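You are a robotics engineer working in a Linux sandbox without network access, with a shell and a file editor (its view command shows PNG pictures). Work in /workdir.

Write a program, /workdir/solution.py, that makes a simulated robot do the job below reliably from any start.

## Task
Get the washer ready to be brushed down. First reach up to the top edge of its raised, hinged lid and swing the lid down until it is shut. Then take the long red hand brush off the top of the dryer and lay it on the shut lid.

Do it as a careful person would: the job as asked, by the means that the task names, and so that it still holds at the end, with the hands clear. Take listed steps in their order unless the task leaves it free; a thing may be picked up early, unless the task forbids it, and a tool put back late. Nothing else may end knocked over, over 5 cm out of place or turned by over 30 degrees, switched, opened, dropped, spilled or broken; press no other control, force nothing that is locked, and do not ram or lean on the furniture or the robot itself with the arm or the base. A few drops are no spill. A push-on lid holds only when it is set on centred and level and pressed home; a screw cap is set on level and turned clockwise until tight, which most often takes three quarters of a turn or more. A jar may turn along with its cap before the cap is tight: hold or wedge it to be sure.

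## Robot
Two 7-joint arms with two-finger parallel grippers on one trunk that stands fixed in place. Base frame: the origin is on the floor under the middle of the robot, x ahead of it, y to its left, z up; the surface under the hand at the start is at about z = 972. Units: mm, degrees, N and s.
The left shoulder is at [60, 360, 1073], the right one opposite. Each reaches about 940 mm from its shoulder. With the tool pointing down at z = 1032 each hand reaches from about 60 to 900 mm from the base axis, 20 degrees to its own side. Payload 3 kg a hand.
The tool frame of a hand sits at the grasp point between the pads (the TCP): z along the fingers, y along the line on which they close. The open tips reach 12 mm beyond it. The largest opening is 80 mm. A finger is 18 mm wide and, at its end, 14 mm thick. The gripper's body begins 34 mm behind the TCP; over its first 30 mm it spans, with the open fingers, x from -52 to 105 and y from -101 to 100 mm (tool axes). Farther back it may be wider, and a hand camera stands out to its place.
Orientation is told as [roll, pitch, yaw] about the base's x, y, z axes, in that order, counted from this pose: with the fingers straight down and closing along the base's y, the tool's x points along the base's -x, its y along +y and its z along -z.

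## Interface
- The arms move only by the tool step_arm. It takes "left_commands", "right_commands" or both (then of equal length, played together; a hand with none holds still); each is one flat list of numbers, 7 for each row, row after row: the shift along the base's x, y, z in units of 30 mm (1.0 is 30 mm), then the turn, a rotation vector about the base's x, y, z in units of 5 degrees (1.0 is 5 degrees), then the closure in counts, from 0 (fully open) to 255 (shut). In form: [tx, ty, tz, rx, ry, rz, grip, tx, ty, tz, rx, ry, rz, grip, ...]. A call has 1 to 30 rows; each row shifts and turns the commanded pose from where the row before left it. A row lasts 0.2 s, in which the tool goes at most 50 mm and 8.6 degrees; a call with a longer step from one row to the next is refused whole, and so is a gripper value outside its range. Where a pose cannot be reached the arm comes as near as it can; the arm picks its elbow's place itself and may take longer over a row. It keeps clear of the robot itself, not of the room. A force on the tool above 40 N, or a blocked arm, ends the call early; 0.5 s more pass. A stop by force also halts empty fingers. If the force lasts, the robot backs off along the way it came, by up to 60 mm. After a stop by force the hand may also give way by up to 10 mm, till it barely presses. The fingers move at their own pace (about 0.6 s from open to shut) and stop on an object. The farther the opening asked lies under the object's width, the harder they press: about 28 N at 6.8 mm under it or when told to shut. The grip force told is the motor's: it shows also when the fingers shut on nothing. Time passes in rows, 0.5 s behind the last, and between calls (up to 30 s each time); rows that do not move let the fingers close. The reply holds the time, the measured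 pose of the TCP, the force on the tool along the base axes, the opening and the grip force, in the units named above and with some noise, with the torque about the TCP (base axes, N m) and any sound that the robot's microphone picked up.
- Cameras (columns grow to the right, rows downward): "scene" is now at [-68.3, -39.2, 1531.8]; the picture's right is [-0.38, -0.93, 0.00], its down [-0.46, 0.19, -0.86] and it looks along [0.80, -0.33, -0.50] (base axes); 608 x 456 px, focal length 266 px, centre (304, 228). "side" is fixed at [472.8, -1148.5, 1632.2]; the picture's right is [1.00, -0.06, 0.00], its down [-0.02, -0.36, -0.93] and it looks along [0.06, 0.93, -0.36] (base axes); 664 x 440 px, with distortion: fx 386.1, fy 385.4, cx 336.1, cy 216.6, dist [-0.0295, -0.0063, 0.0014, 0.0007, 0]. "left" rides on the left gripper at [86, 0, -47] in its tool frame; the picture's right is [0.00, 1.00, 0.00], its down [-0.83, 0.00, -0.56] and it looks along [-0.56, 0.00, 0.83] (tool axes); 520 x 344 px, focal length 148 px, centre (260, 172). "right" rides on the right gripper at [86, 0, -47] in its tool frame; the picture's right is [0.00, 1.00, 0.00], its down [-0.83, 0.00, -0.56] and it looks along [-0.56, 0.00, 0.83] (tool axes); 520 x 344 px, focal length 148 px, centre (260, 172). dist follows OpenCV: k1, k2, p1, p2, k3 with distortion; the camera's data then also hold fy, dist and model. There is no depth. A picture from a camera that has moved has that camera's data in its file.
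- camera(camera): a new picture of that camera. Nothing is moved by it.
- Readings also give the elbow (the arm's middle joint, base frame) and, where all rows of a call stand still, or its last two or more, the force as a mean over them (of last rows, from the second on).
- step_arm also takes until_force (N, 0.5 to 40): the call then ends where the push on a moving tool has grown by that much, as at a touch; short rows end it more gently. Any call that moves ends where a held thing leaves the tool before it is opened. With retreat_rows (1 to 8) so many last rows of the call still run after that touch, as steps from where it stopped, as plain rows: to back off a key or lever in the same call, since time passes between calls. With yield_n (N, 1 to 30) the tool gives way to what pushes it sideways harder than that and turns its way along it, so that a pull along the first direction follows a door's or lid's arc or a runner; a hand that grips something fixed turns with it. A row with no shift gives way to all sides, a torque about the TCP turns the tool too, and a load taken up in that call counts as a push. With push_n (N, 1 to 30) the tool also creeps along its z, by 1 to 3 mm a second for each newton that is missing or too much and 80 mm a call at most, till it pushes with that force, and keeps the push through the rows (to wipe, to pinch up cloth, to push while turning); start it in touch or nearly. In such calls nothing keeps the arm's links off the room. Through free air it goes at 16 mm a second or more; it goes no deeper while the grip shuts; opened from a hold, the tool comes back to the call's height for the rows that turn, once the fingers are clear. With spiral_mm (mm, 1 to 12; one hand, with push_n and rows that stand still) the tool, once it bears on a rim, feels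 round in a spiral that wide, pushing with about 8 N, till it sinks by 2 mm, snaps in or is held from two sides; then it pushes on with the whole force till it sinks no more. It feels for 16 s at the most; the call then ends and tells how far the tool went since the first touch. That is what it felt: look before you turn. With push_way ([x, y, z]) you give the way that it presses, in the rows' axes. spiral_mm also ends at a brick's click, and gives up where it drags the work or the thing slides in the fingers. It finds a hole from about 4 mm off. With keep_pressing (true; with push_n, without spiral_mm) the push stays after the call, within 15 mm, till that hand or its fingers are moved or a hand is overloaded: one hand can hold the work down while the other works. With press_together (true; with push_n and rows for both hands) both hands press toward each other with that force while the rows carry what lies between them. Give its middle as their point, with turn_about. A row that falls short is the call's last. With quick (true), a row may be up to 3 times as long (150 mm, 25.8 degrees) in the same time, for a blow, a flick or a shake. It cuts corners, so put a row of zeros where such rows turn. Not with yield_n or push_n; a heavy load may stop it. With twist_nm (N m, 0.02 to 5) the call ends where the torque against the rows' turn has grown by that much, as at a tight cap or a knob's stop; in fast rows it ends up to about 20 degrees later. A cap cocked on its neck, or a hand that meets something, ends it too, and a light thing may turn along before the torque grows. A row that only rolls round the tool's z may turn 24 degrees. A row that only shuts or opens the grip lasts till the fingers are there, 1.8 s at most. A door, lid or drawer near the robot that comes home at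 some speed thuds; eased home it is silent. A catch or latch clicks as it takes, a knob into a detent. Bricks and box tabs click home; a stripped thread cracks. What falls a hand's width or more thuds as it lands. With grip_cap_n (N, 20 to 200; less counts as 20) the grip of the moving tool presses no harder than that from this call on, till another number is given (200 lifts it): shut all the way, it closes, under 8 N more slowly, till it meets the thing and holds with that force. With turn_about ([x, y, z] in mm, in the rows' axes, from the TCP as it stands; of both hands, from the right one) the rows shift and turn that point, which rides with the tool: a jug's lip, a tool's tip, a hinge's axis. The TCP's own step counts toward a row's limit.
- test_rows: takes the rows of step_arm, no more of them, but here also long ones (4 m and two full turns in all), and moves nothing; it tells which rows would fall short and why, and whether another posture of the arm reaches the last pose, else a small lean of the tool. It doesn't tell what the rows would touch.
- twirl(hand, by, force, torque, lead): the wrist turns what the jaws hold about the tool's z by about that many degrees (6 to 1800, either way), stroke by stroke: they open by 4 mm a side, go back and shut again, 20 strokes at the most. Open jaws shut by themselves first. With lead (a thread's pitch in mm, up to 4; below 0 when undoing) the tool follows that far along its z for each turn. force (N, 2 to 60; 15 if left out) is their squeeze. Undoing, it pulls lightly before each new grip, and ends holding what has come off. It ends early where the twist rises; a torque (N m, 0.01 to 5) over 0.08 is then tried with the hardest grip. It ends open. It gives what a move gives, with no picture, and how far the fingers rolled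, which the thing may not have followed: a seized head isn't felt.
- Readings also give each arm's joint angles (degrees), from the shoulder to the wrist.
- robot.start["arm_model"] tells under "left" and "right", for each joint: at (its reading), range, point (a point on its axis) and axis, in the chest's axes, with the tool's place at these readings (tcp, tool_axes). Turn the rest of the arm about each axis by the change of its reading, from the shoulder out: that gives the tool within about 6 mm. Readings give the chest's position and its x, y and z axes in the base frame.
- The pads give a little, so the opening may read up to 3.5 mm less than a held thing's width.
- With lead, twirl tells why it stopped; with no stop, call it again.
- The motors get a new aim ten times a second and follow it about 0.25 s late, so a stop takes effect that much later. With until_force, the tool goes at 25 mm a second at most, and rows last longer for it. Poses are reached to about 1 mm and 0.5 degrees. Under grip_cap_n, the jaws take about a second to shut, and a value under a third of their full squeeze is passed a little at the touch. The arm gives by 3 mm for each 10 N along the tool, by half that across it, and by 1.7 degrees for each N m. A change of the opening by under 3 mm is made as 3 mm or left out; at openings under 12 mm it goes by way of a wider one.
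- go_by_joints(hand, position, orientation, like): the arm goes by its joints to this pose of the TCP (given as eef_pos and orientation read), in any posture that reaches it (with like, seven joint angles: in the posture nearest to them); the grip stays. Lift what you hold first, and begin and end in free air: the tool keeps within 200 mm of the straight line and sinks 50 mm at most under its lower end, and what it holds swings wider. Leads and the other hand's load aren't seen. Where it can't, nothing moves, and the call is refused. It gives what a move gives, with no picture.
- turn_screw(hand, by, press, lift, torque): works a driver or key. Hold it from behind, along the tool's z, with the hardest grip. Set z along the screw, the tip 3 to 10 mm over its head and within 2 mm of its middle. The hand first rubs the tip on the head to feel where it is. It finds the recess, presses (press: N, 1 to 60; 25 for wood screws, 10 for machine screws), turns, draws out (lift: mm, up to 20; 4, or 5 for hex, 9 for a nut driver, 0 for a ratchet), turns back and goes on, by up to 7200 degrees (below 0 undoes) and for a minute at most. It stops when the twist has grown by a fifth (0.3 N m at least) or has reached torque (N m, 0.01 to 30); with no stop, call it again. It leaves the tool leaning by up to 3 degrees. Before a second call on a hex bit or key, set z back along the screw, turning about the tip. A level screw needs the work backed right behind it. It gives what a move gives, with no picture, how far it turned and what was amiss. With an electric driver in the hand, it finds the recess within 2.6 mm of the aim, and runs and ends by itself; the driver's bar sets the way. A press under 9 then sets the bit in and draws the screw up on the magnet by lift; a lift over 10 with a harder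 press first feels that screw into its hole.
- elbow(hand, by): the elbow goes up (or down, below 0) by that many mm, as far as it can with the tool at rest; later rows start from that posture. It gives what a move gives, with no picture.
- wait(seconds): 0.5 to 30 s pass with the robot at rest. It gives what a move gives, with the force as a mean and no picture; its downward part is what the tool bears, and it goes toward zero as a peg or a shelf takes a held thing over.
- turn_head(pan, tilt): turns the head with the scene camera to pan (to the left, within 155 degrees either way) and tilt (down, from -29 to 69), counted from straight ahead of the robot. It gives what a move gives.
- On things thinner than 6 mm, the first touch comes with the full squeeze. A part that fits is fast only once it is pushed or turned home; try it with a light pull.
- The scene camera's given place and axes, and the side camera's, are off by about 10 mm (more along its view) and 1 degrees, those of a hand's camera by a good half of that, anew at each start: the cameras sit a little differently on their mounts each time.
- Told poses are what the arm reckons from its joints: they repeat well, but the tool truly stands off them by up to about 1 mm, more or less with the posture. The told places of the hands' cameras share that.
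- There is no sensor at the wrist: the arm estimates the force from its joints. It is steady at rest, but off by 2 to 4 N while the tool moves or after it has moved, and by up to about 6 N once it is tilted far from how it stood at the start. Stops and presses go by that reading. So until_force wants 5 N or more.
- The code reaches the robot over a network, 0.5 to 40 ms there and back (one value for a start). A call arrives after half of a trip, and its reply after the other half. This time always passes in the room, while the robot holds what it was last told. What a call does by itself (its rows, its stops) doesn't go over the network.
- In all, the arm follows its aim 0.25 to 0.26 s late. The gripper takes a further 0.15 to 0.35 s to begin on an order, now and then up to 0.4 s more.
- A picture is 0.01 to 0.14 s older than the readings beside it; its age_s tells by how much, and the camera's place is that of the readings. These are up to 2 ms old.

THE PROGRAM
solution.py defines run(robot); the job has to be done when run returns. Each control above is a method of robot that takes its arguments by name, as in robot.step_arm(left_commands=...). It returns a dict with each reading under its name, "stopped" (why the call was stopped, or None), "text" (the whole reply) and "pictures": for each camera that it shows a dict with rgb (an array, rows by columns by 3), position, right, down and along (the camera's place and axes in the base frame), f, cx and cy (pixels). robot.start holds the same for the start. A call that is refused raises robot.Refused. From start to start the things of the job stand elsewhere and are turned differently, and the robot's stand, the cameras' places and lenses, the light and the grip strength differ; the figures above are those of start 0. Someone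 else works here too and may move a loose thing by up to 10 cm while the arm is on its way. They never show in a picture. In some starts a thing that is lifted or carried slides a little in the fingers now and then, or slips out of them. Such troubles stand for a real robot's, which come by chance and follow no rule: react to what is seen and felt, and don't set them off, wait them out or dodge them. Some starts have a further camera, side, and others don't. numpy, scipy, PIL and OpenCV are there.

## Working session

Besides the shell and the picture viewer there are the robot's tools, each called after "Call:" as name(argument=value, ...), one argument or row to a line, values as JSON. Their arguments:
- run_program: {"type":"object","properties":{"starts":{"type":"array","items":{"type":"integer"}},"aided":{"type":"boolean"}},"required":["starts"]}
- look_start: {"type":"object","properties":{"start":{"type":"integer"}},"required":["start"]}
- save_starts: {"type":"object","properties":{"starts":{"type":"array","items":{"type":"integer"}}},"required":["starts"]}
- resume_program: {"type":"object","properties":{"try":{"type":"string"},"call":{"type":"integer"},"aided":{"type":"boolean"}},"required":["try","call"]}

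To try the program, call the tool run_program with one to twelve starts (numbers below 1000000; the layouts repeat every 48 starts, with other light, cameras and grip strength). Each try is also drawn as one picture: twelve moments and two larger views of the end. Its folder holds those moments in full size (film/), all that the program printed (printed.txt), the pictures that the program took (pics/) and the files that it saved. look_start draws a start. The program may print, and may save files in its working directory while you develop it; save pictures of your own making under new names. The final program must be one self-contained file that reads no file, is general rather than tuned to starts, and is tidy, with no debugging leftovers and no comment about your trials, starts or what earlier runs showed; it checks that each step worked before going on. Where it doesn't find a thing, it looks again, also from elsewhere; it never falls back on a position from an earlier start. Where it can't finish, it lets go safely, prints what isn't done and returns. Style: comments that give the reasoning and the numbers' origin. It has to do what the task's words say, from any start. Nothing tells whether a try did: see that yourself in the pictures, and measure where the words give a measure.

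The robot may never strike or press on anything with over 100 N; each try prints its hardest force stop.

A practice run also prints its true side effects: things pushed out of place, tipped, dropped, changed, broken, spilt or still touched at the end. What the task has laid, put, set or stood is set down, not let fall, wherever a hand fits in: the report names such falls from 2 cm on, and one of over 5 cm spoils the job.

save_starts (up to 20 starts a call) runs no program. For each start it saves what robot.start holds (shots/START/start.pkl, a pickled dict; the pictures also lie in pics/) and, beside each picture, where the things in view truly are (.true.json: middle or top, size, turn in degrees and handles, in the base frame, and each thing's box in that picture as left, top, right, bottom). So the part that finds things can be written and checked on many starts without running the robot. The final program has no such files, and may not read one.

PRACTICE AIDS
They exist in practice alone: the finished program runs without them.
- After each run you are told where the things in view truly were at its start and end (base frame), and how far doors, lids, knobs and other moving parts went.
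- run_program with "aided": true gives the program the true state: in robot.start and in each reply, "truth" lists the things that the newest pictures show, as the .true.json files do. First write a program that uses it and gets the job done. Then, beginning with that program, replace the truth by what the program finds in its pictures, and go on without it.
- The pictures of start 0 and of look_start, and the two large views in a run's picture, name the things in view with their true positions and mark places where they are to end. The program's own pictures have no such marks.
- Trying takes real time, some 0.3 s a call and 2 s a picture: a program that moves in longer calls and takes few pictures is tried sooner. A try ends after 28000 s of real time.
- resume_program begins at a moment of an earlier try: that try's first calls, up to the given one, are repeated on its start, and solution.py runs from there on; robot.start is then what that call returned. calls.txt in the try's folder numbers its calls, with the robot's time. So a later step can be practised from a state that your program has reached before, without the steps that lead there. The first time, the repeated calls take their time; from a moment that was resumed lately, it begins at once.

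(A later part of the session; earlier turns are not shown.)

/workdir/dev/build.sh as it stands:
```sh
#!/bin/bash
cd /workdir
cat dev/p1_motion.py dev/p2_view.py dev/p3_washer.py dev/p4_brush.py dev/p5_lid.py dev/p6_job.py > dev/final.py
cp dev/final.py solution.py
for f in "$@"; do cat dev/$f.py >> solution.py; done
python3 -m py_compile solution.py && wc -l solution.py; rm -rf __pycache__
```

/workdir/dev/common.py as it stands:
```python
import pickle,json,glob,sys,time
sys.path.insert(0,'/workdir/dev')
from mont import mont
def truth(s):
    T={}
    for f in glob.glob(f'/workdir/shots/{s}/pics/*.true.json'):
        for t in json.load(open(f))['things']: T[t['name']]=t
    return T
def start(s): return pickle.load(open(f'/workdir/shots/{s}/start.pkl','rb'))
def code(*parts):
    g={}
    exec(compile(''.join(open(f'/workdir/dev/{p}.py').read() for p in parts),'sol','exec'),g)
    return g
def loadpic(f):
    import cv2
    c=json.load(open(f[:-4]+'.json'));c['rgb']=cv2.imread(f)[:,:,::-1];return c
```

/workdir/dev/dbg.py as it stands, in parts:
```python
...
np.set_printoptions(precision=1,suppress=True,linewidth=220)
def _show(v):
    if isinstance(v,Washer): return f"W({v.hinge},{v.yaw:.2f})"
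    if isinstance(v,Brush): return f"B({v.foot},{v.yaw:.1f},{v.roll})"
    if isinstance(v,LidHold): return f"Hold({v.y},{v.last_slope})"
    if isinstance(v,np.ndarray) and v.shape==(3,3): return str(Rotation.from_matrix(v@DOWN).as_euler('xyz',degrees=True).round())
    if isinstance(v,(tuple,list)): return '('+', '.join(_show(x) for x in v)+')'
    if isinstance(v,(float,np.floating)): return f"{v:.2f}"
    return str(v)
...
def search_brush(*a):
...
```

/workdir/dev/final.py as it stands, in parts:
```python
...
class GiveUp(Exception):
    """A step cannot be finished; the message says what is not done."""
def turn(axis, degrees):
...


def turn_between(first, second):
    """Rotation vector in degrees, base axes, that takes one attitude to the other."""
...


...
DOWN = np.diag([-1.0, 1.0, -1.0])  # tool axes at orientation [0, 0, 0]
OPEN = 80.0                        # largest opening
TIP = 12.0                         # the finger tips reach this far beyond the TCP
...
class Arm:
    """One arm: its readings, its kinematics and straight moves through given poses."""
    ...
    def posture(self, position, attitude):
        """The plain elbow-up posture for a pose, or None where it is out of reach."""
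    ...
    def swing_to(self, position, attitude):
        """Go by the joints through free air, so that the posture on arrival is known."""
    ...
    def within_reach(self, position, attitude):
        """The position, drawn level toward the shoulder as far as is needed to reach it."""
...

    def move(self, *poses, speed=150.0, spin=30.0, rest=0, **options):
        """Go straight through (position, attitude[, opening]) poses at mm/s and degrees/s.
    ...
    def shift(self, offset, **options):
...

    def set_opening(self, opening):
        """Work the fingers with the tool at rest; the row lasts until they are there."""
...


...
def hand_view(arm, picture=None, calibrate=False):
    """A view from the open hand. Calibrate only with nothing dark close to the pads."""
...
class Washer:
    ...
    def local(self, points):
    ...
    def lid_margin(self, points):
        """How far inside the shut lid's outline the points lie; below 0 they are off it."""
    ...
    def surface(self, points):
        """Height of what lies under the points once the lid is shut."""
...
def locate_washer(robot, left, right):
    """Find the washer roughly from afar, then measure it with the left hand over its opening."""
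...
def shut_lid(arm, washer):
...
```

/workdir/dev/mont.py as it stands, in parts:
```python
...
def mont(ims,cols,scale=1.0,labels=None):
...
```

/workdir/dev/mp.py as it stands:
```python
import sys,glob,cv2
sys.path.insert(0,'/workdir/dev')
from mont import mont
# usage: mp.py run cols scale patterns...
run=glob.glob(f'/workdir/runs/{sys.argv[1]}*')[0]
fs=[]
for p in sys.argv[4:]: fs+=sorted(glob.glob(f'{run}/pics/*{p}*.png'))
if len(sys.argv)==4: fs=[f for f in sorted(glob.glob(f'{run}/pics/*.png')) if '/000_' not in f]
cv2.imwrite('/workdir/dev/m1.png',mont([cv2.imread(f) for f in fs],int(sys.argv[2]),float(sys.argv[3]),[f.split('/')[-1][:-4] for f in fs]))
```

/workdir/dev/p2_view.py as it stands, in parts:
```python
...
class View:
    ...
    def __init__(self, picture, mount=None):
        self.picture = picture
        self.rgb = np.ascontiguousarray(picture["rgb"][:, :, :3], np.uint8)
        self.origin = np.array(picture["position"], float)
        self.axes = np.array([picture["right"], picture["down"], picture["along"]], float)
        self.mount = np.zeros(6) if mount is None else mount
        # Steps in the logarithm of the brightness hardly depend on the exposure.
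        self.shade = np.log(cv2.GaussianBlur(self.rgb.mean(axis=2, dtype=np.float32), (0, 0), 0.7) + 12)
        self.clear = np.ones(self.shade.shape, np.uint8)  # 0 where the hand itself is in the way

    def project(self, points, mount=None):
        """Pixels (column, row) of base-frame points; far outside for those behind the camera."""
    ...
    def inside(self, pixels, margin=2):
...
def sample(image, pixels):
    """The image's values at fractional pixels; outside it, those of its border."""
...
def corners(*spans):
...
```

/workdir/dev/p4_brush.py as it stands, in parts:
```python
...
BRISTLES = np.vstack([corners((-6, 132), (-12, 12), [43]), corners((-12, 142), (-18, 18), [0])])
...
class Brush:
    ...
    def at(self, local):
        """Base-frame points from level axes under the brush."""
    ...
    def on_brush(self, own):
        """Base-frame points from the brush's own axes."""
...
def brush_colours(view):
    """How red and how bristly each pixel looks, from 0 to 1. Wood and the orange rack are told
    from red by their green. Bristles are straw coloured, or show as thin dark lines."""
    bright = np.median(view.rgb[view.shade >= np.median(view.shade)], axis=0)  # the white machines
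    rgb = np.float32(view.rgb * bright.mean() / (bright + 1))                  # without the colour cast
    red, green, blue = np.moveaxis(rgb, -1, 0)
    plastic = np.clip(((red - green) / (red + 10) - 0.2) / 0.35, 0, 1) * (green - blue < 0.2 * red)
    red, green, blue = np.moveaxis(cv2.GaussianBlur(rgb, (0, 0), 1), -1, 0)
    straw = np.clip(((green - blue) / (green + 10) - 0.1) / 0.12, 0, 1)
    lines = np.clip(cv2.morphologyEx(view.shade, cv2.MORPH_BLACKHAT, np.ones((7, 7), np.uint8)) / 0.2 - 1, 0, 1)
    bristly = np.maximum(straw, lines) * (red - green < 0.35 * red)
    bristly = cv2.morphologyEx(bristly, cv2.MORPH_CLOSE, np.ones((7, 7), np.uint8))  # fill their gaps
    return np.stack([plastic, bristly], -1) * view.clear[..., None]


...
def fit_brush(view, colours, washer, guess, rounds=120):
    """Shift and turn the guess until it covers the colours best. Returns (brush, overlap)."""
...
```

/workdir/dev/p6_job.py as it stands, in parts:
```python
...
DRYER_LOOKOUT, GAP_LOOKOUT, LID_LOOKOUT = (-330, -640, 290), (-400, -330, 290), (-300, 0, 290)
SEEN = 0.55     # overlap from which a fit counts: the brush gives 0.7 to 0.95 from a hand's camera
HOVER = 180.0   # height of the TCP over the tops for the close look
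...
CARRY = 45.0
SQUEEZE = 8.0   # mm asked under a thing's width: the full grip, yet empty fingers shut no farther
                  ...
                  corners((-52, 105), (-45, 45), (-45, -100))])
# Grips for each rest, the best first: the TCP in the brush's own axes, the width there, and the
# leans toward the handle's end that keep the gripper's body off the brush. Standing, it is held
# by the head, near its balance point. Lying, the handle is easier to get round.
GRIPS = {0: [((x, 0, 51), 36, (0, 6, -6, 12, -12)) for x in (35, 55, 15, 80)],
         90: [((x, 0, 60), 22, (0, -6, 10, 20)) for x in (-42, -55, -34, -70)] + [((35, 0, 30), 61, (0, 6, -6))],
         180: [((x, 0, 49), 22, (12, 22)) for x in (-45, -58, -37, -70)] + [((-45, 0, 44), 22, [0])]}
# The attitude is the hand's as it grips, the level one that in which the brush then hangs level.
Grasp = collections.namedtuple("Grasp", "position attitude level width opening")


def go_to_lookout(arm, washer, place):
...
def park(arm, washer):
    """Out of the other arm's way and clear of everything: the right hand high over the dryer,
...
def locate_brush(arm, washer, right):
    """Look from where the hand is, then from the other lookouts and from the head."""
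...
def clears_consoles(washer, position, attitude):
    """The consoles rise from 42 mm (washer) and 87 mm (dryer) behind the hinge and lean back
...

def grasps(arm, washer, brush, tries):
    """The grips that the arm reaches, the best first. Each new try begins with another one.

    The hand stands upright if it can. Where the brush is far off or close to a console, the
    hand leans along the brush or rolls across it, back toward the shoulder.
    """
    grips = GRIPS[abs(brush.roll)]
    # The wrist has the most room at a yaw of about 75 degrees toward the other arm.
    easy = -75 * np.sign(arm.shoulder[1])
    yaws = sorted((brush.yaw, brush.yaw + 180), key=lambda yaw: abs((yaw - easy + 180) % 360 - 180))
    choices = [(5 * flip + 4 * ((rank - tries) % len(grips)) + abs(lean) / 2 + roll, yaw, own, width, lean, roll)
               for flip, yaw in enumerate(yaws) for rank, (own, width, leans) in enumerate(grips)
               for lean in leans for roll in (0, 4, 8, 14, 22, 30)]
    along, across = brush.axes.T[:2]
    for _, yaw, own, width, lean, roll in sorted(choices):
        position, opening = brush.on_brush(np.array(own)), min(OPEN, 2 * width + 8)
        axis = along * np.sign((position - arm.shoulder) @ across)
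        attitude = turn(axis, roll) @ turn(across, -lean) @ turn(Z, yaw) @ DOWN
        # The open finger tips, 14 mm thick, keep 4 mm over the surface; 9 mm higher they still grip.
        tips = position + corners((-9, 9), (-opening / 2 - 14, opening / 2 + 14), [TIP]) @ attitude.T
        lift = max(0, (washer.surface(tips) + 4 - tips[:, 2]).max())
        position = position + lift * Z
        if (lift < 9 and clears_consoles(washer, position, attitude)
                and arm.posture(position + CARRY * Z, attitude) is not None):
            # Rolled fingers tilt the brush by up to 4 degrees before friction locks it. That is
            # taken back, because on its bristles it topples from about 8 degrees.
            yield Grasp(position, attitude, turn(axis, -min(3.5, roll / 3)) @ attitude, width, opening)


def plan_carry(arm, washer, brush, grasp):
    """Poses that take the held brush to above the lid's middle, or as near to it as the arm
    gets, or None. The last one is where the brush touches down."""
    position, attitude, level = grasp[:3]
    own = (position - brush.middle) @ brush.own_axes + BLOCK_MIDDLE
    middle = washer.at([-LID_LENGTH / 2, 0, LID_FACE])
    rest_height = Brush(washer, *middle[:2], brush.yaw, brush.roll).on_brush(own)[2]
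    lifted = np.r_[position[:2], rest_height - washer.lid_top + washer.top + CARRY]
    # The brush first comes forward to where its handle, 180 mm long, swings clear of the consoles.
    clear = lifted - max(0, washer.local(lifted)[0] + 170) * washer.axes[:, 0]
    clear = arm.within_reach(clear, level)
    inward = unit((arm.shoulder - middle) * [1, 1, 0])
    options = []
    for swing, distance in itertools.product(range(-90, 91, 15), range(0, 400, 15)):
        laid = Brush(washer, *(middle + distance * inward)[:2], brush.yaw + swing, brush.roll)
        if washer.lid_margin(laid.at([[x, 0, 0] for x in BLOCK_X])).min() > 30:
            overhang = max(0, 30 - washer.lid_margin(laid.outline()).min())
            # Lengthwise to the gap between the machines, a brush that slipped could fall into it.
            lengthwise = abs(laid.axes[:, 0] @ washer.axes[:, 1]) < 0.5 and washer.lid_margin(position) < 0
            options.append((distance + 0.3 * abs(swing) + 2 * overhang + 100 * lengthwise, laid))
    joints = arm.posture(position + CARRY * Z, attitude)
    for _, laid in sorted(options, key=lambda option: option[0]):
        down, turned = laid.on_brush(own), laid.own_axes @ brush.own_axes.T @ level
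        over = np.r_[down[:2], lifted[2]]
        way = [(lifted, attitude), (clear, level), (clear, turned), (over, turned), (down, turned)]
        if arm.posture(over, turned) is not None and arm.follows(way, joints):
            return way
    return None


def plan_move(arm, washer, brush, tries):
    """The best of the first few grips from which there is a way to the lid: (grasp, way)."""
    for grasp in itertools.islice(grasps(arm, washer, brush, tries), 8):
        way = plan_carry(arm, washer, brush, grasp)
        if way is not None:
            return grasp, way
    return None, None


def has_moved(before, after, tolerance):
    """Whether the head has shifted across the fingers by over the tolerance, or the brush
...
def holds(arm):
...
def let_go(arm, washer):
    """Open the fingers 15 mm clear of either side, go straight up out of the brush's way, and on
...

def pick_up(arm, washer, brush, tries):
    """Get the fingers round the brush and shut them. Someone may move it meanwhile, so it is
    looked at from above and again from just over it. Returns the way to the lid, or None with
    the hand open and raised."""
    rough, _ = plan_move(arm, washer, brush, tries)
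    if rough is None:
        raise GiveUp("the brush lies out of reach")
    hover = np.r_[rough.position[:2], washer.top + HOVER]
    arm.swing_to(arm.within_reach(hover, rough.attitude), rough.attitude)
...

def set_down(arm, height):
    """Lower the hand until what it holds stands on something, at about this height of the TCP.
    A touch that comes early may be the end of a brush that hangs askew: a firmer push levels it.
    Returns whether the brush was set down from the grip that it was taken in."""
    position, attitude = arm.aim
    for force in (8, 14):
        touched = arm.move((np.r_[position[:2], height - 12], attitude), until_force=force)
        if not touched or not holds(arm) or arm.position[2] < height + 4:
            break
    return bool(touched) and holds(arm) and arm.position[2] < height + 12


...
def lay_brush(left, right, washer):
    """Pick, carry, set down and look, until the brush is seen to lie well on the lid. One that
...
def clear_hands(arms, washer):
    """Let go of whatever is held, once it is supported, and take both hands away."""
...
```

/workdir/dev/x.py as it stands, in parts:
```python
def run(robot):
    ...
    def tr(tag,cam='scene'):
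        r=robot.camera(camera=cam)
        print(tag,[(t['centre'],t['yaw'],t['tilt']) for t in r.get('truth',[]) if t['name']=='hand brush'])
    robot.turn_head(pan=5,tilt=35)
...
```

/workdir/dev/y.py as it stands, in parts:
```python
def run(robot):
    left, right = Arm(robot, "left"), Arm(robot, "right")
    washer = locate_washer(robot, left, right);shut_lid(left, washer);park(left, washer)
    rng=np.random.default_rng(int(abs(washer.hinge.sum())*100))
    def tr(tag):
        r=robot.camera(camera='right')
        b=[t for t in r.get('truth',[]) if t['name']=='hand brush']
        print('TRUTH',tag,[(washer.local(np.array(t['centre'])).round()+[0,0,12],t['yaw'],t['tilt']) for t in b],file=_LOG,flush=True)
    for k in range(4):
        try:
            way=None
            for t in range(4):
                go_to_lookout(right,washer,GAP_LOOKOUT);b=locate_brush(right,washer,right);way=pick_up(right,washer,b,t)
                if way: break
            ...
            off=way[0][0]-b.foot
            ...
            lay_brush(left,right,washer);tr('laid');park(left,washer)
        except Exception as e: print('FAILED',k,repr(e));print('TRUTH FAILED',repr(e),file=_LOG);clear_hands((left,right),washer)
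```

View /workdir/runs/022_start29/film.png

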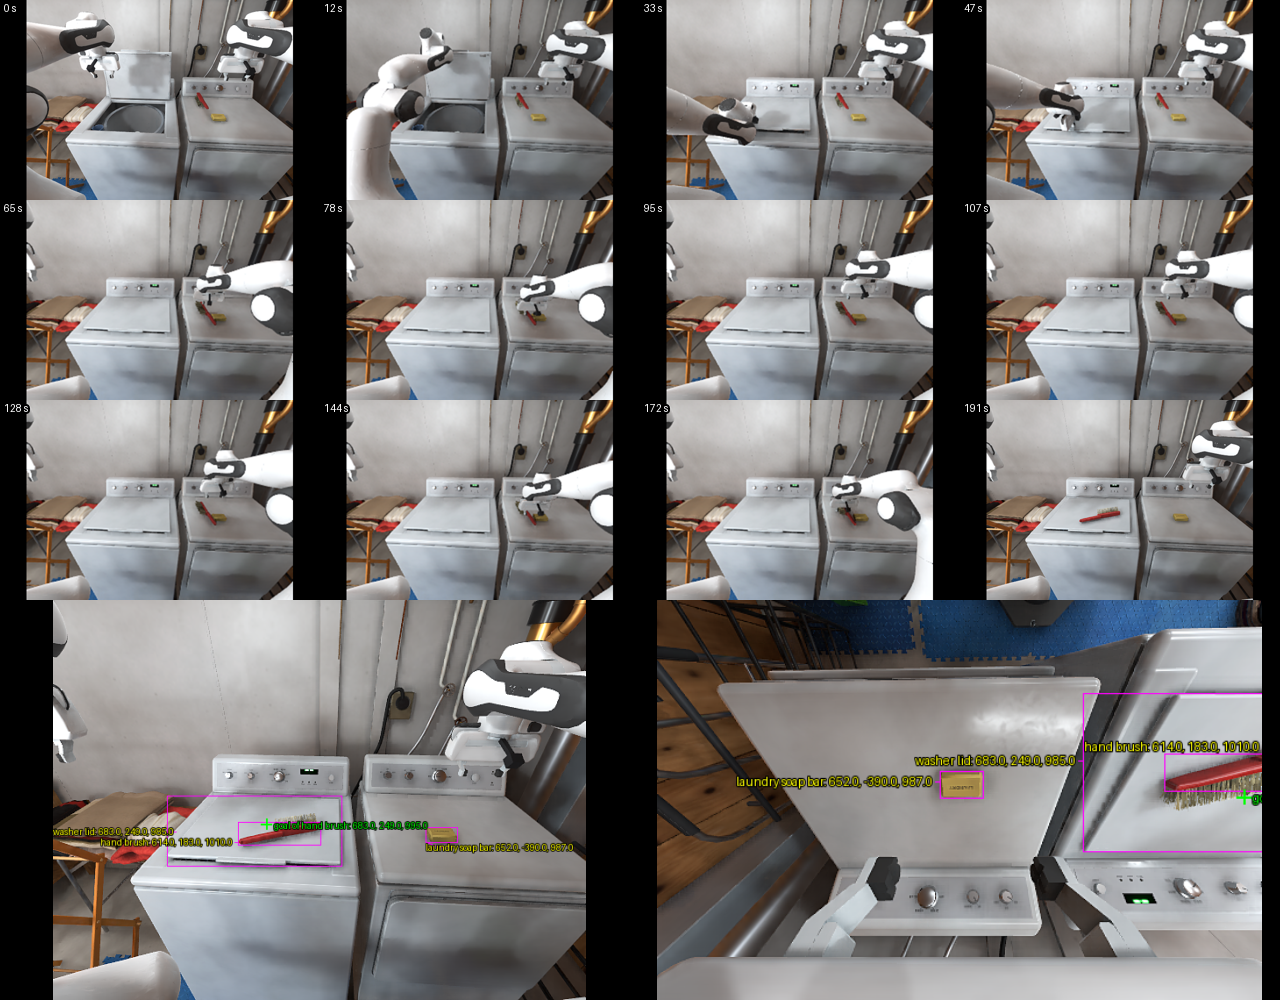

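```bash
cd /workdir; awk '/carry -> False/{f=1} f' runs/022_start29/log.txt | cut -c1-170 | sed -E 's/ q\[[^]]*\]//' | head -64; ls runs/022_start29/pics | grep png | tr '\n' ' '
```

```text
carry -> False [0.0s]
search_brush -> (B([ 695.8 -283.1  971. ],4.4,90), 0.90) [1.1s]
plan_move -> (([ 656.1 -315.2  989. ], [0. 0. 4.], [0. 0. 4.], 22, 52), (([ 656.1 -315.2 1034. ], [0. 0. 4.]), ([ 656.1 -315.2 1034. ], [0. 0. 4.]), ([ 656.1 -315.2 1034.
  72.1 right swing_to [ 656.  -314.9 1151.4] err[-0.1  0.3  0.4] F[0.0, -0.2, 0.1] w80.0  
search_brush -> (B([ 698.2 -281.9  971. ],4.7,90), 0.85) [0.8s]
plan_move -> (([ 658.7 -314.2  989. ], [0. 0. 5.], [0. 0. 5.], 22, 52), (([ 658.7 -314.2 1034. ], [0. 0. 5.]), ([ 658.7 -314.2 1034. ], [0. 0. 5.]), ([ 658.7 -314.2 1034.
  74.9 right move [ 658.7 -314.3 1033.9] err[ 0.  -0.1 -0.1] F[-1.3, -2.7, 1.4] w80.0  
fit_brush -> (B([ 698.7 -281.3  971. ],5.0,90), 0.86) [0.1s]
  76.3 right move [ 658.8 -314.4 1033.7] err[ 0.1 -0.2 -0.3] F[-1.1, -2.7, 1.3] w51.8  
  78.2 right move [ 659.  -314.4 1013.4] err[0. 0. 0.] F[0.1, -1.5, 1.9] w51.8 stopped in row 2 (right hand): the force on the tool changed
  79.5 right move [ 659.  -314.4 1013.4] err[0. 0. 0.] F[0.1, -1.5, 1.4] w80.0  
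  82.1 right move [ 658.6 -314.2 1150.4] err[-0.4  0.2 -0.6] F[0.5, -0.7, 0.2] w80.0  
search_brush -> (B([ 698.3 -282.   971. ],4.6,90), 0.84) [0.7s]
plan_move -> (([ 658.8 -314.3  989. ], [0. 0. 5.], [0. 0. 5.], 22, 52), (([ 658.8 -314.3 1034. ], [0. 0. 5.]), ([ 658.8 -314.3 1034. ], [0. 0. 5.]), ([ 658.8 -314.3 1034.
  83.7 right swing_to [ 658.6 -313.8 1151.4] err[-0.2  0.5  0.4] F[0.4, -0.6, 0.0] w80.0  
search_brush -> (B([ 698.8 -281.9  971. ],4.5,90), 0.84) [0.7s]
plan_move -> (([ 659.2 -314.1  989. ], [0. 0. 4.], [0. 0. 4.], 22, 52), (([ 659.2 -314.1 1034. ], [0. 0. 4.]), ([ 659.2 -314.1 1034. ], [0. 0. 4.]), ([ 659.2 -314.1 1034.
  86.3 right move [ 659.2 -313.8 1034.8] err[-0.   0.3  0.8] F[-0.5, -1.4, 2.2] w80.0  
fit_brush -> (B([ 698.4 -281.5  971. ],5.0,90), 0.85) [0.1s]
  87.7 right move [ 659.5 -313.9 1034.6] err[0.3 0.2 0.6] F[-0.4, -1.5, 1.8] w51.8  
  89.7 right move [ 659.6 -314.  1013.7] err[0. 0. 0.] F[1.2, -0.2, 2.9] w51.8 stopped in row 2 (right hand): the force on the tool changed
  91.0 right move [ 659.5 -314.1 1013.8] err[-0.1 -0.1  0.1] F[0.8, 0.0, 2.3] w80.0  
  93.5 right move [ 659.  -314.2 1150.5] err[-0.6 -0.2 -0.5] F[0.0, 0.2, 0.3] w80.0  
search_brush -> (B([ 698.5 -281.8  971. ],4.7,90), 0.84) [0.8s]
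plan_move -> (([ 646.  -315.2  989. ], [0. 0. 5.], [0. 0. 5.], 22, 52), (([ 646.  -315.2 1034. ], [0. 0. 5.]), ([ 646.  -315.2 1034. ], [0. 0. 5.]), ([ 646.  -315.2 1034.
  95.3 right swing_to [ 645.9 -315.3 1151.9] err[-0.1 -0.1  0.9] F[2.0, -0.7, 0.3] w80.0  
search_brush -> (B([ 698.2 -281.8  971. ],4.7,90), 0.85) [0.7s]
plan_move -> (([ 645.8 -315.2  989. ], [0. 0. 5.], [0. 0. 5.], 22, 52), (([ 645.8 -315.2 1034. ], [0. 0. 5.]), ([ 645.8 -315.2 1034. ], [0. 0. 5.]), ([ 645.8 -315.2 1034.
  97.9 right move [ 646.1 -315.3 1034.1] err[ 0.3 -0.1  0.1] F[0.5, -1.7, 1.0] w80.0  
fit_brush -> (B([ 699.  -281.4  971. ],4.9,90), 0.85) [0.1s]
  99.3 right move [ 646.2 -315.3 1034. ] err[ 0.4 -0.1 -0. ] F[0.9, -1.4, 0.7] w51.8  
  101.2 right move [ 646.1 -315.2 1013.2] err[0. 0. 0.] F[0.2, -1.4, 2.6] w51.8 stopped in row 2 (right hand): the force on the tool change
  102.5 right move [ 646.1 -315.2 1013.2] err[0. 0. 0.] F[0.4, -1.4, 1.7] w80.0  
  105.0 right move [ 646.  -315.2 1151.3] err[-0.1  0.   0.3] F[0.9, 0.4, -0.3] w80.0  
search_brush -> (B([ 698.4 -281.8  971. ],4.6,90), 0.85) [0.7s]
plan_move -> (([ 645.9 -315.2  989. ], [0. 0. 5.], [0. 0. 5.], 22, 52), (([ 645.9 -315.2 1034. ], [0. 0. 5.]), ([ 645.9 -315.2 1034. ], [0. 0. 5.]), ([ 645.9 -315.2 1034.
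  106.7 right swing_to [ 646.  -315.2 1151.3] err[ 0.1 -0.   0.3] F[0.8, 0.4, -0.2] w80.0  
search_brush -> (B([ 698.3 -282.   971. ],4.5,90), 0.85) [0.8s]
plan_move -> (([ 645.8 -315.2  989. ], [0. 0. 5.], [0. 0. 5.], 22, 52), (([ 645.8 -315.2 1034. ], [0. 0. 5.]), ([ 645.8 -315.2 1034. ], [0. 0. 5.]), ([ 645.8 -315.2 1034.
  109.4 right move [ 646.2 -315.1 1034.1] err[0.4 0.1 0.1] F[0.4, -1.3, 2.7] w80.0  
fit_brush -> (B([ 698.5 -281.6  971. ],4.9,90), 0.85) [0.1s]
  110.8 right move [ 646.  -315.3 1033.9] err[ 0.2 -0.1 -0.1] F[0.8, -1.3, 2.8] w51.8  
  112.7 right move [ 646.2 -315.2 1013.5] err[0. 0. 0.] F[0.4, -0.5, 3.4] w51.8 stopped in row 2 (right hand): the force on the tool change
  114.0 right move [ 646.2 -315.3 1013.5] err[ 0.  -0.1  0. ] F[0.6, -0.5, 2.2] w80.0  
  116.6 right move [ 645.8 -315.1 1150.6] err[-0.4  0.1 -0.4] F[-0.1, -0.9, 1.1] w80.0  
search_brush -> (B([ 698.5 -282.   971. ],4.7,90), 0.86) [0.7s]
plan_move -> (([ 667.  -313.7  989. ], [0. 0. 5.], [0. 0. 5.], 22, 52), (([ 667.  -313.7 1034. ], [0. 0. 5.]), ([ 667.  -313.7 1034. ], [0. 0. 5.]), ([ 667.  -313.7 1034.
  118.3 right swing_to [ 667.5 -313.8 1150.8] err[ 0.5 -0.1 -0.2] F[0.0, 0.0, 2.0] w80.0  
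search_brush -> (B([ 697.7 -282.4  971. ],4.6,90), 0.86) [0.7s]
plan_move -> (([ 666.1 -314.   989. ], [0. 0. 5.], [0. 0. 5.], 22, 52), (([ 666.1 -314.  1034. ], [0. 0. 5.]), ([ 666.1 -314.  1034. ], [0. 0. 5.]), ([ 666.1 -314.  1034.
  121.0 right move [ 665.9 -313.8 1034.4] err[-0.2  0.2  0.4] F[0.9, 0.3, 0.3] w80.0  
fit_brush -> (B([ 699.  -281.7  971. ],5.0,90), 0.86) [0.1s]
  122.4 right move [ 665.9 -313.9 1034.3] err[-0.2  0.1  0.3] F[0.9, 0.1, -0.2] w51.8  
  124.2 right move [ 666.6 -313.9 1013.4] err[0. 0. 0.] F[0.3, -1.0, 1.7] w51.8 stopped in row 2 (right hand): the force on the tool change
  125.5 right move [ 666.6 -313.9 1013.4] err[0. 0. 0.] F[0.4, -0.9, 1.4] w80.0  
  128.0 right move [ 665.9 -314.  1150.5] err[-0.7 -0.1 -0.5] F[-0.8, 0.2, 0.2] w80.0  
search_brush -> (B([ 698.7 -282.1  971. ],4.7,90), 0.85) [0.7s]
plan_move -> (([ 667.2 -313.7  989. ], [0. 0. 5.], [0. 0. 5.], 22, 52), (([ 667.2 -313.7 1034. ], [0. 0. 5.]), ([ 667.2 -313.7 1034. ], [0. 0. 5.]), ([ 667.2 -313.7 1034.
  129.7 right swing_to [ 667.1 -313.9 1151.3] err[-0.1 -0.2  0.3] F[-1.3, -0.3, -0.1] w80.0  
search_brush -> (B([ 698.3 -281.9  971. ],4.7,90), 0.85) [0.8s]
plan_move -> (([ 666.8 -313.6  989. ], [0. 0. 5.], [0. 0. 5.], 22, 52), (([ 666.8 -313.6 1034. ], [0. 0. 5.]), ([ 666.8 -313.6 1034. ], [0. 0. 5.]), ([ 666.8 -313.6 1034.
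  132.4 right move [ 666.6 -313.9 1035.1] err[-0.2 -0.3  1.1] F[-0.3, -1.6, 1.0] w80.0  
fit_brush -> (B([ 699.  -281.5  971. ],5.1,90), 0.86) [0.1s]
  133.9 right move [ 666.8 -313.9 1034.6] err[ 0.  -0.3  0.6] F[-0.7, -1.7, 1.3] w51.8  
000_left.png 000_right.png 000_scene.png 000_side.png 003_left.png 006_left.png 033_right.png 036_right.png 038_right.png 048_right.png 051_right.png 053_right.png 059_right.png 062_right.png 064_right.png 070_right.png 073_right.png 075_right.png 081_right.png 084_right.png 086_right.png 092_right.png 094_right.png 097_right.png 103_right.png 105_right.png 107_right.png 113_right.png 115_right.png 118_right.png 123_right.png 126_right.png 128_right.png 134_right.png 136_right.png 138_right.png 149_right.png 
```

```bash
cd /workdir; tail -34 runs/022_start29/log.txt | cut -c1-190 | sed -E 's/ q\[[^]]*\]//'; python3 dev/mp.py 022_start29 3 0.85 051_right 053_right 118_right 134_right 136_right 138_right
```

```text
  145.3 right move [ 631.5 -316.1 1034.4] err[0.6 0.  0.4] F[0.3, 0.1, 1.8] w51.8  
  147.2 right move [ 630.8 -316.  1013.6] err[0. 0. 0.] F[-0.6, -0.3, 1.5] w51.8 stopped in row 2 (right hand): the force on the tool changed by as much as was
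  148.5 right move [ 630.7 -316.  1013.6] err[-0.1  0.   0. ] F[-0.5, -0.2, 1.2] w80.0  
  151.0 right move [ 630.5 -316.2 1150.4] err[-0.3 -0.2 -0.6] F[0.1, -0.9, 1.3] w80.0  
search_brush -> (B([ 698.5 -281.7  971. ],4.6,90), 0.85) [0.7s]
plan_move -> (([ 631.  -316.2  989. ], [0. 0. 5.], [0. 0. 5.], 22, 52), (([ 631.  -316.2 1034. ], [0. 0. 5.]), ([ 631.  -316.2 1034. ], [0. 0. 5.]), ([ 631.  -316.2 1034. ], [ 0.  0. 35.]), 
  152.6 right swing_to [ 630.5 -316.2 1150.4] err[-0.5  0.  -0.6] F[0.1, -0.9, 1.4] w80.0  
search_brush -> (B([ 698.  -281.8  971. ],4.7,90), 0.85) [0.6s]
plan_move -> (([ 630.6 -316.5  989. ], [0. 0. 5.], [0. 0. 5.], 22, 52), (([ 630.6 -316.5 1034. ], [0. 0. 5.]), ([ 630.6 -316.5 1034. ], [0. 0. 5.]), ([ 630.6 -316.5 1034. ], [ 0.  0. 35.]), 
  155.1 right move [ 630.6 -316.1 1034.7] err[-0.   0.4  0.7] F[-1.0, -2.4, 0.4] w80.0  
fit_brush -> (B([ 699.7 -281.4  971. ],5.0,90), 0.84) [0.1s]
  156.5 right move [ 630.7 -316.2 1034.3] err[0.1 0.3 0.3] F[-0.7, -1.9, 0.3] w51.8  
  158.3 right move [ 630.2 -316.3 1013.8] err[0. 0. 0.] F[-0.1, -2.9, 1.4] w51.8 stopped in row 2 (right hand): the force on the tool changed by as much as was
  159.7 right move [ 630.2 -316.4 1013.8] err[ 0.  -0.1  0. ] F[0.1, -3.5, 0.4] w80.0  
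  162.2 right move [ 630.3 -316.5 1149.9] err[ 0.1 -0.2 -1.1] F[-0.3, 0.9, 0.1] w80.0  
search_brush -> (B([ 697.5 -282.   971. ],4.5,90), 0.84) [0.6s]
plan_move -> (([ 732.4 -278.3  989. ], [0. 0. 4.], [0. 0. 4.], 61, 80.00), (([ 732.4 -278.3 1034. ], [0. 0. 4.]), ([ 712.2 -278.2 1034. ], [0. 0. 4.]), ([ 712.2 -278.2 1034. ], [  0.   0. -7
  164.6 right swing_to [ 732.3 -277.9 1151.6] err[-0.1  0.4  0.6] F[-0.9, -0.2, 0.7] w80.0  
search_brush -> (B([ 697.2 -282.9  971. ],4.4,90), 0.88) [1.0s]
plan_move -> (([ 732.  -279.2  989. ], [0. 0. 4.], [0. 0. 4.], 61, 80.00), (([ 732.  -279.2 1034. ], [0. 0. 4.]), ([ 712.1 -279.1 1034. ], [0. 0. 4.]), ([ 712.1 -279.1 1034. ], [  0.   0. -7
  167.5 right move [ 731.7 -279.3 1034.8] err[-0.3 -0.1  0.8] F[-0.4, -1.5, 3.1] w80.0  
fit_brush -> (B([ 700.8 -283.3  971. ],4.2,90), 0.90) [0.2s]
  170.0 right move [ 731.7 -279.1  988.9] err[-0.3  0.1 -0.1] F[-0.6, -1.7, 1.8] w80.0  
  172.1 right move [ 731.9 -279.2  989. ] err[-0.1 -0.  -0. ] F[-0.5, -1.5, 1.6] w60.8  
  173.2 right move [ 731.4 -278.7 1034. ] err[-0.6  0.5 -0. ] F[-0.7, -1.8, -3.2] w60.8  
  180.4 right move [ 632.   156.2 1035. ] err[-0.9 -0.3  1. ] F[2.3, -1.0, -1.5] w60.5  
  182.5 right move [ 631.5  155.9 1009.4] err[0. 0. 0.] F[1.1, 0.9, -1.8] w60.5 stopped in row 2 (right hand): the force on the tool changed by as much as was 
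set_down -> True [0.0s]
  183.8 right move [ 631.5  155.9 1009.4] err[0. 0. 0.] F[1.3, 0.9, 0.4] w79.7  
  186.3 right move [ 609.   136.4 1149.9] err[-0.2  0.6 -1.1] F[-0.4, -1.4, -0.4] w79.7  
carry -> True [0.0s]
search_brush -> (B([618.4 187.7 971. ],-70.3,90), 0.91) [0.9s]
  188.0 left swing_to [ 340.1  550.3 1373.1] err[0.  0.2 0.1] F[0.5, -0.7, -1.1] w79.7  
  191.4 right swing_to [ 551.4 -386.9 1273. ] err[-0.  0. -0.] F[0.6, 0.9, 0.4] w79.7  
```

View /workdir/dev/m1.png

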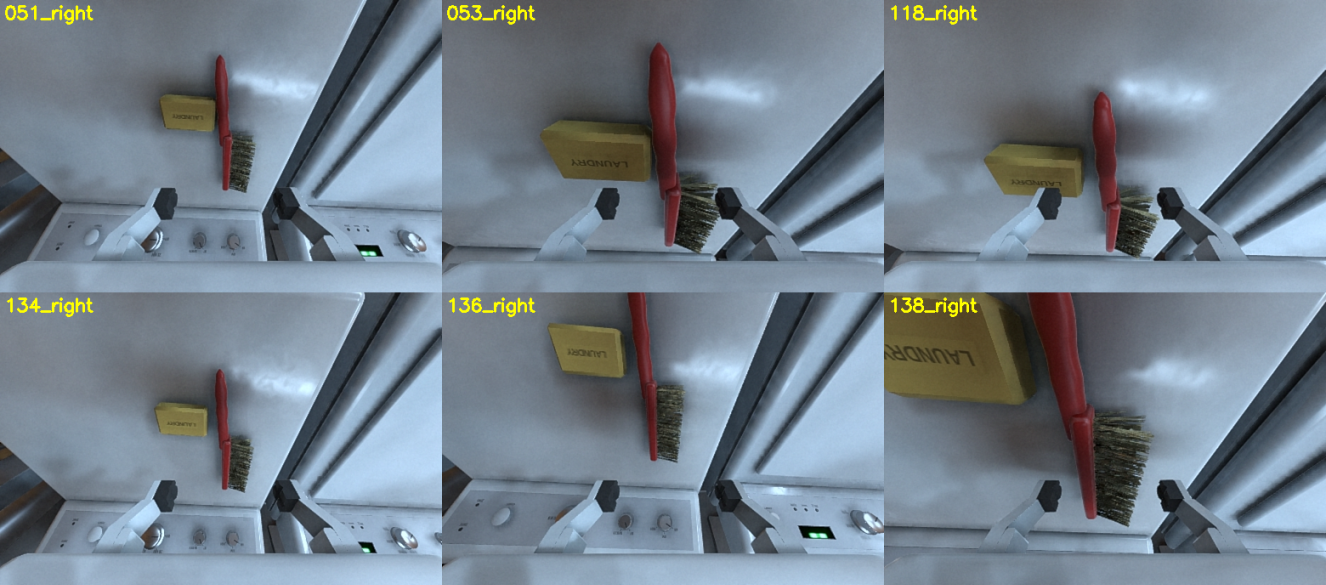

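```bash
cd /workdir; python3 - <<'E'
p='dev/p2_view.py';s=open(p).read()
s=s.replace("""        self.rgb = np.ascontiguousarray(picture["rgb"][:, :, :3], np.uint8)
""","")
s=s.replace("""        self.shade = np.log(cv2.GaussianBlur(self.rgb.mean(axis=2, dtype=np.float32), (0, 0), 0.7) + 12)
""","""        rgb = np.array(picture["rgb"][:, :, :3], np.float32)
        self.shade = np.log(cv2.GaussianBlur(rgb.mean(axis=2), (0, 0), 0.7) + 12)
        white = np.median(rgb[self.shade >= np.median(self.shade)], axis=0)  # the machines
        self.rgb = rgb * white.mean() / (white + 1)                          # without the colour cast
""")
open(p,'w').write(s)
p='dev/p4_brush.py';s=open(p).read()
s=s.replace("""    bright = np.median(view.rgb[view.shade >= np.median(view.shade)], axis=0)  # the white machines
    rgb = np.float32(view.rgb * bright.mean() / (bright + 1))                  # without the colour cast
    red, green, blue = np.moveaxis(rgb, -1, 0)
""","""    red, green, blue = np.moveaxis(view.rgb, -1, 0)
""").replace("cv2.GaussianBlur(rgb, (0, 0), 1)","cv2.GaussianBlur(view.rgb, (0, 0), 1)")
s+='''

SOAP_HEIGHT = 30.0


def find_soap(view, washer, brush):
    """Points on the top of the yellow soap, as far as it lies close to the brush."""
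    red, green, blue = np.moveaxis(cv2.GaussianBlur(view.rgb, (0, 0), 1), -1, 0)
    yellow = np.uint8((green - blue > 0.3 * green + 5) & (red - green < 0.3 * red)) * view.clear
    bristles = view.project(brush.on_brush(BRISTLES))  # they are nearly as yellow
    cv2.fillConvexPoly(yellow, cv2.convexHull(np.int32(bristles)), 0)
    yellow = cv2.morphologyEx(yellow, cv2.MORPH_OPEN, np.ones((7, 7), np.uint8))
    grid = brush.at(corners(np.arange(-150, 150, 3), np.arange(-120, 120, 3), [SOAP_HEIGHT]))
    pixels = view.project(grid)
    return grid[view.inside(pixels) & (sample(yellow, pixels) > 0) & (washer.lid_margin(grid) < 0)]
'''
open(p,'w').write(s)
E
cat > dev/t14.py <<'E'
from common import *
import numpy as np,re,cv2,json
g=code('p1_motion','p2_view','p3_washer','p4_brush','p5_lid','p6_job')
ims=[];names=[]
for d in sys.argv[1:]:
    d,k=d.split(':')
    L=open(f'/workdir/runs/{d}/log.txt').read()
    m=re.search(r'fit_opening -> \(W\(\[([^\]]*)\],([-\d.]+)\)',L);W=g['Washer']([float(x) for x in m.group(1).split()],float(m.group(2)))
    mt=np.array([float(x) for x in re.findall(r'find_mount -> \(\[([^\]]*)\]',L)[-1].split()])
    fs=sorted(glob.glob(f'/workdir/runs/{d}/pics/*_right.png'))
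    f=fs[int(k)]
    v=g['View'](loadpic(f),mt);b,sc=g['search_brush'](v,W)
    P=g['find_soap'](v,W,b)
    im=cv2.imread(f)
    for q in v.project(P): cv2.circle(im,tuple(int(x) for x in q.round()),0,(255,0,0),-1)
    print(d,f[-13:],round(sc,2),len(P),(P.min(0).round(),P.max(0).round()) if len(P) else '')
    ims.append(im);names.append(d[4:]+' '+k)
cv2.imwrite('/workdir/dev/m1.png',mont(ims,4,0.7,names))
E
python3 dev/t14.py 022_start29:5 022_start29:-3 022_start18:2 022_start21:2 022_start22:2 022_start23:2 022_start24:2 022_start25:2 022_start26:2 022_start27:2 022_start28:2 022_start30:2
```

```text
022_start29 051_right.png 0.85 486 (array([ 615., -409., 1001.]), array([ 672., -330., 1001.]))
022_start29 136_right.png 0.88 406 (array([ 623., -409., 1001.]), array([ 677., -340., 1001.]))
022_start18 036_right.png 0.95 39 (array([ 623., -422., 1002.]), array([ 638., -388., 1002.]))
022_start21 036_right.png 0.96 0 
022_start22 036_right.png 0.96 297 (array([ 509., -582., 1002.]), array([ 570., -534., 1002.]))
022_start23 037_right.png 0.94 0 
022_start24 036_right.png 0.92 0 
022_start25 036_right.png 0.9 75 (array([ 621., -379., 1003.]), array([ 640., -325., 1003.]))
022_start26 037_right.png 0.92 0 
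022_start27 036_right.png 0.93 51 (array([ 606., -361., 1002.]), array([ 660., -351., 1002.]))
022_start28 037_right.png 0.93 0 
022_start30 037_right.png 0.92 105 (array([ 592., -649., 1002.]), array([ 635., -609., 1002.]))
```

View /workdir/dev/m1.png

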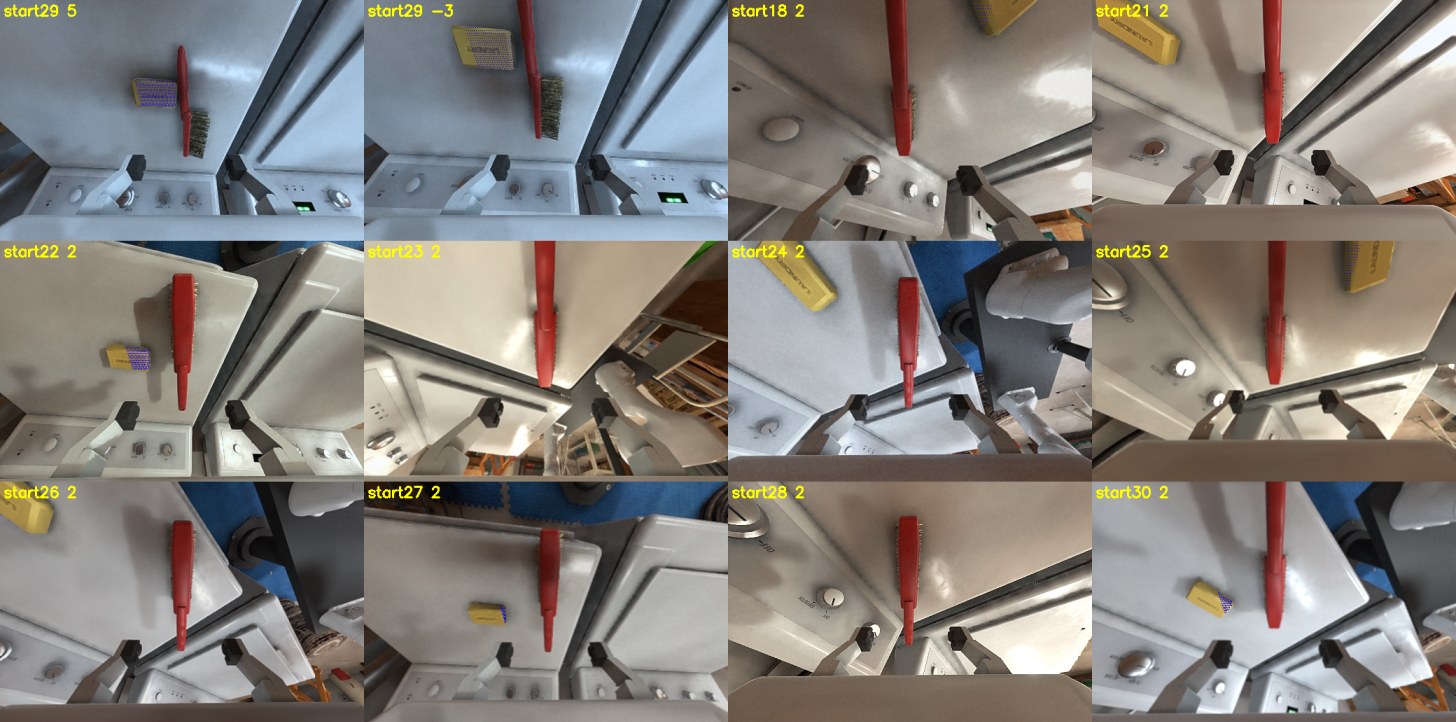

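```bash
cd /workdir; python3 - <<'E'
p='dev/p6_job.py';s=open(p).read()
old=s[s.index("# Grips for each rest"):s.index("# The attitude is the hand's")]
new='''# Grips for each rest, the best first: the TCP in the brush's own axes, the width there, and the
# leans toward the handle's end that keep the gripper's body off the brush. Standing, it is held
# by the head, near its balance point. Lying, the handle is easier to get round.
GRIPS = {0: [((x, 0, 51), 36, (0, 6, -6, 12, -12)) for x in (35, 55, 15, 80)],
         90: [((x, 0, 60), 22, (0, -6, 10, 20)) for x in (-42, -55, -70)]
             + [((x, 0, 30), 61, (0, 6, -6)) for x in (35, 70)],
         180: [((x, 0, 49), 22, (12, 22)) for x in (-45, -58, -70)]
              + [((-45, 0, 44), 22, [0])] + [((x, 0, 26), 24, (0, 6, -6)) for x in (35, 70)]}
'''
s=s.replace(old,new)
old=s[s.index("def grasps("):s.index("def plan_carry(")]
new='''def clears_soap(soap, position, attitude, opening):
    """Whether the fingers, 18 by 14 mm at their ends, keep 3 mm off these points of the soap."""
    x, y, z = ((np.reshape(soap, (-1, 3)) - position) @ attitude).T
    return not np.any((np.abs(x) < 12) & (np.abs(y) < opening / 2 + 17) & (z < TIP + 3))


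def grasps(arm, washer, brush, tries, soap):
    """The grips that the arm reaches, the best first. Each new try begins with another one.

    The hand stands upright if it can. Where the brush is far off or close to a console, the
    hand leans along the brush or rolls across it, back toward the shoulder.
    """
    grips = GRIPS[abs(brush.roll)]
    # The wrist has the most room at a yaw of about 75 degrees toward the other arm.
    easy = -75 * np.sign(arm.shoulder[1])
    yaws = sorted((brush.yaw, brush.yaw + 180), key=lambda yaw: abs((yaw - easy + 180) % 360 - 180))
    choices = [(5 * flip + 4 * ((rank - tries) % len(grips)) + abs(lean) / 2 + roll, yaw, own, width, lean, roll)
               for flip, yaw in enumerate(yaws) for rank, (own, width, leans) in enumerate(grips)
               for lean in leans for roll in (0, 4, 8, 14, 22, 30)]
    along, across = brush.axes.T[:2]
    for _, yaw, own, width, lean, roll in sorted(choices):
        position, opening = brush.on_brush(np.array(own)), min(OPEN, 2 * width + 8)
        axis = along * np.sign((position - arm.shoulder) @ across)
        attitude = turn(axis, roll) @ turn(across, -lean) @ turn(Z, yaw) @ DOWN
        # The open finger tips, 14 mm thick, keep 4 mm over the surface; 9 mm higher they still grip.
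        tips = position + corners((-9, 9), (-opening / 2 - 14, opening / 2 + 14), [TIP]) @ attitude.T
        lift = max(0, (washer.surface(tips) + 4 - tips[:, 2]).max())
        position = position + lift * Z
        if (lift < 9 and clears_consoles(washer, position, attitude) and clears_soap(soap, position, attitude, opening)
                and arm.posture(position + CARRY * Z, attitude) is not None):
            # Rolled fingers tilt the brush by up to 4 degrees before friction locks it. That is
            # taken back, because on its bristles it topples from about 8 degrees.
            yield Grasp(position, attitude, turn(axis, -min(3.5, roll / 3)) @ attitude, width, opening)


'''
s=s.replace(old,new)
s=s.replace("def plan_move(arm, washer, brush, tries):","def plan_move(arm, washer, brush, tries, soap=()):").replace("grasps(arm, washer, brush, tries), 8)","grasps(arm, washer, brush, tries, soap), 8)")
old=s[s.index("def pick_up("):s.index("def set_down(")]
new='''def hover_over(arm, washer, grasp):
    position = np.r_[grasp.position[:2], washer.top + HOVER]
    arm.swing_to(arm.within_reach(position, grasp.attitude), grasp.attitude)


def pick_up(arm, washer, brush, tries):
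    """Get the fingers round the brush and shut them. Someone may move it meanwhile, so it is
    looked at from above and again from just over it. Returns the way to the lid, or None with
    the hand open and raised."""
    rough, _ = plan_move(arm, washer, brush, tries)
    if rough is None:
        raise GiveUp("the brush lies out of reach")
    hover_over(arm, washer, rough)
    view = hand_view(arm)
    seen, score = search_brush(view, washer)
    if score < SEEN or has_moved(brush, seen, 20):
        return None
    brush = seen
    grasp, way = plan_move(arm, washer, brush, tries, find_soap(view, washer, brush))
    if grasp is None:  # then the touch has to tell whether there is room after all
        grasp, way = plan_move(arm, washer, brush, tries)
    if grasp is None:
        return None
    if np.linalg.norm(turn_between(rough.attitude, grasp.attitude)) > 45:
        hover_over(arm, washer, grasp)

    # At 45 mm up the tips are just over the brush; from there on, any touch ends the descent.
    position, attitude = grasp[:2]
    if not arm.move((position + CARRY * Z, attitude), speed=100):
        view = hand_view(arm)
        seen, score = fit_brush(view, brush_colours(view), washer, brush)
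        if score > SEEN and not has_moved(brush, seen, 8):
            if grasp.opening < OPEN:
                arm.set_opening(grasp.opening)
            arm.move((position, attitude), until_force=10)
            if arm.position[2] > position[2] + 6:
                arm.shift(10 * Z, speed=50)  # off what is in the way: opening would drag it along
            else:
                arm.set_opening(grasp.width - SQUEEZE)
                if holds(arm) and arm.width < grasp.width + 6:
                    return way
    let_go(arm, washer)
    return None


'''
s=s.replace(old,new)
open(p,'w').write(s)
E
cat > dev/z.py <<'E'

def run(robot):
    left, right = Arm(robot, "left"), Arm(robot, "right")
    washer = locate_washer(robot, left, right);shut_lid(left, washer);park(left, washer)
    rng=np.random.default_rng(int(abs(washer.hinge.sum())*100))
    def tr(tag):
        T={}
        for cam in ('right','scene'):
            T.update({t['name']:t for t in robot.camera(camera=cam).get('truth',[])})
        b=[T[n] for n in ('hand brush','laundry soap bar') if n in T]
        print('TRUTH',tag,[((washer.local(np.array(t['centre'])).round()+[0,0,12]).astype(int).tolist(),t['yaw'],t['tilt']) for t in b],file=_LOG,flush=True)
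        return T
    robot.turn_head(pan=-25,tilt=35)
    def soap_to(p,yaw):
        go_to_lookout(right,washer,DRYER_LOOKOUT);S=tr('pre')['laundry soap bar']
        y0=(S['yaw']-30+90)%180-90+30;c=np.array(S['centre']);c[2]=washer.top+20
        A=turn(Z,y0)@DOWN;B=turn(Z,(yaw-y0+90)%180-90)@A
        right.swing_to(c+120*Z,A);right.move((c,A),speed=80);right.set_opening(45)
        p=np.r_[p[:2],c[2]]
        right.move((c+110*Z,A),(p+110*Z,B),(p+30*Z,B));right.move((p-5*Z,B),until_force=8);right.set_opening(80);right.shift(150*Z)
    for k in range(3):
        try:
            soap_to(washer.at([-470,-880,0]),0)
            way=None
            for t in range(4):
                go_to_lookout(right,washer,GAP_LOOKOUT);b=locate_brush(right,washer,right);way=pick_up(right,washer,b,t)
                if way: break
            off=way[0][0]-b.foot
            sw=(rng.uniform(-40,40)-b.yaw+90)%180-90
            A=turn(Z,sw)@way[1][1];p=washer.at([-260,-600,0])+turn(Z,sw)@off;p[2]=way[0][0][2]
            right.move(way[0],way[1],(p,A),speed=120)
            A=turn(turn(Z,b.yaw+sw)@X,rng.choice([14,-14,22,-22,30,-30]))@A
            right.move((p,A));let_go(right,washer);tr('dropped')
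            b=locate_brush(right,washer,right)
            x=rng.uniform(-75,-20);h=b.on_brush(np.array([x,0,60.]));side=rng.choice([1,-1])
            if abs(b.roll)==90: side=np.sign((h-b.foot)@b.axes[:,1])
            soap_to(h+side*b.axes[:,1]*(45+11+rng.uniform(3,22)+(6 if x>-40 and b.roll==180 else 0)),b.yaw+90)
            go_to_lookout(right,washer,DRYER_LOOKOUT);tr('ready')
            lay_brush(left,right,washer);tr('laid');park(left,washer)
        except Exception as e: print('FAILED',k,repr(e));print('TRUTH FAILED',repr(e),file=_LOG);clear_hands((left,right),washer)
E
sed -i 's/def _show(v):/def _show(v):\n    if isinstance(v,np.ndarray) and v.ndim==2 and v.shape!=(3,3): return f"pts{len(v)}"/' dev/dbg.py; dev/build.sh dbg z
```

```text
1088 solution.py
```

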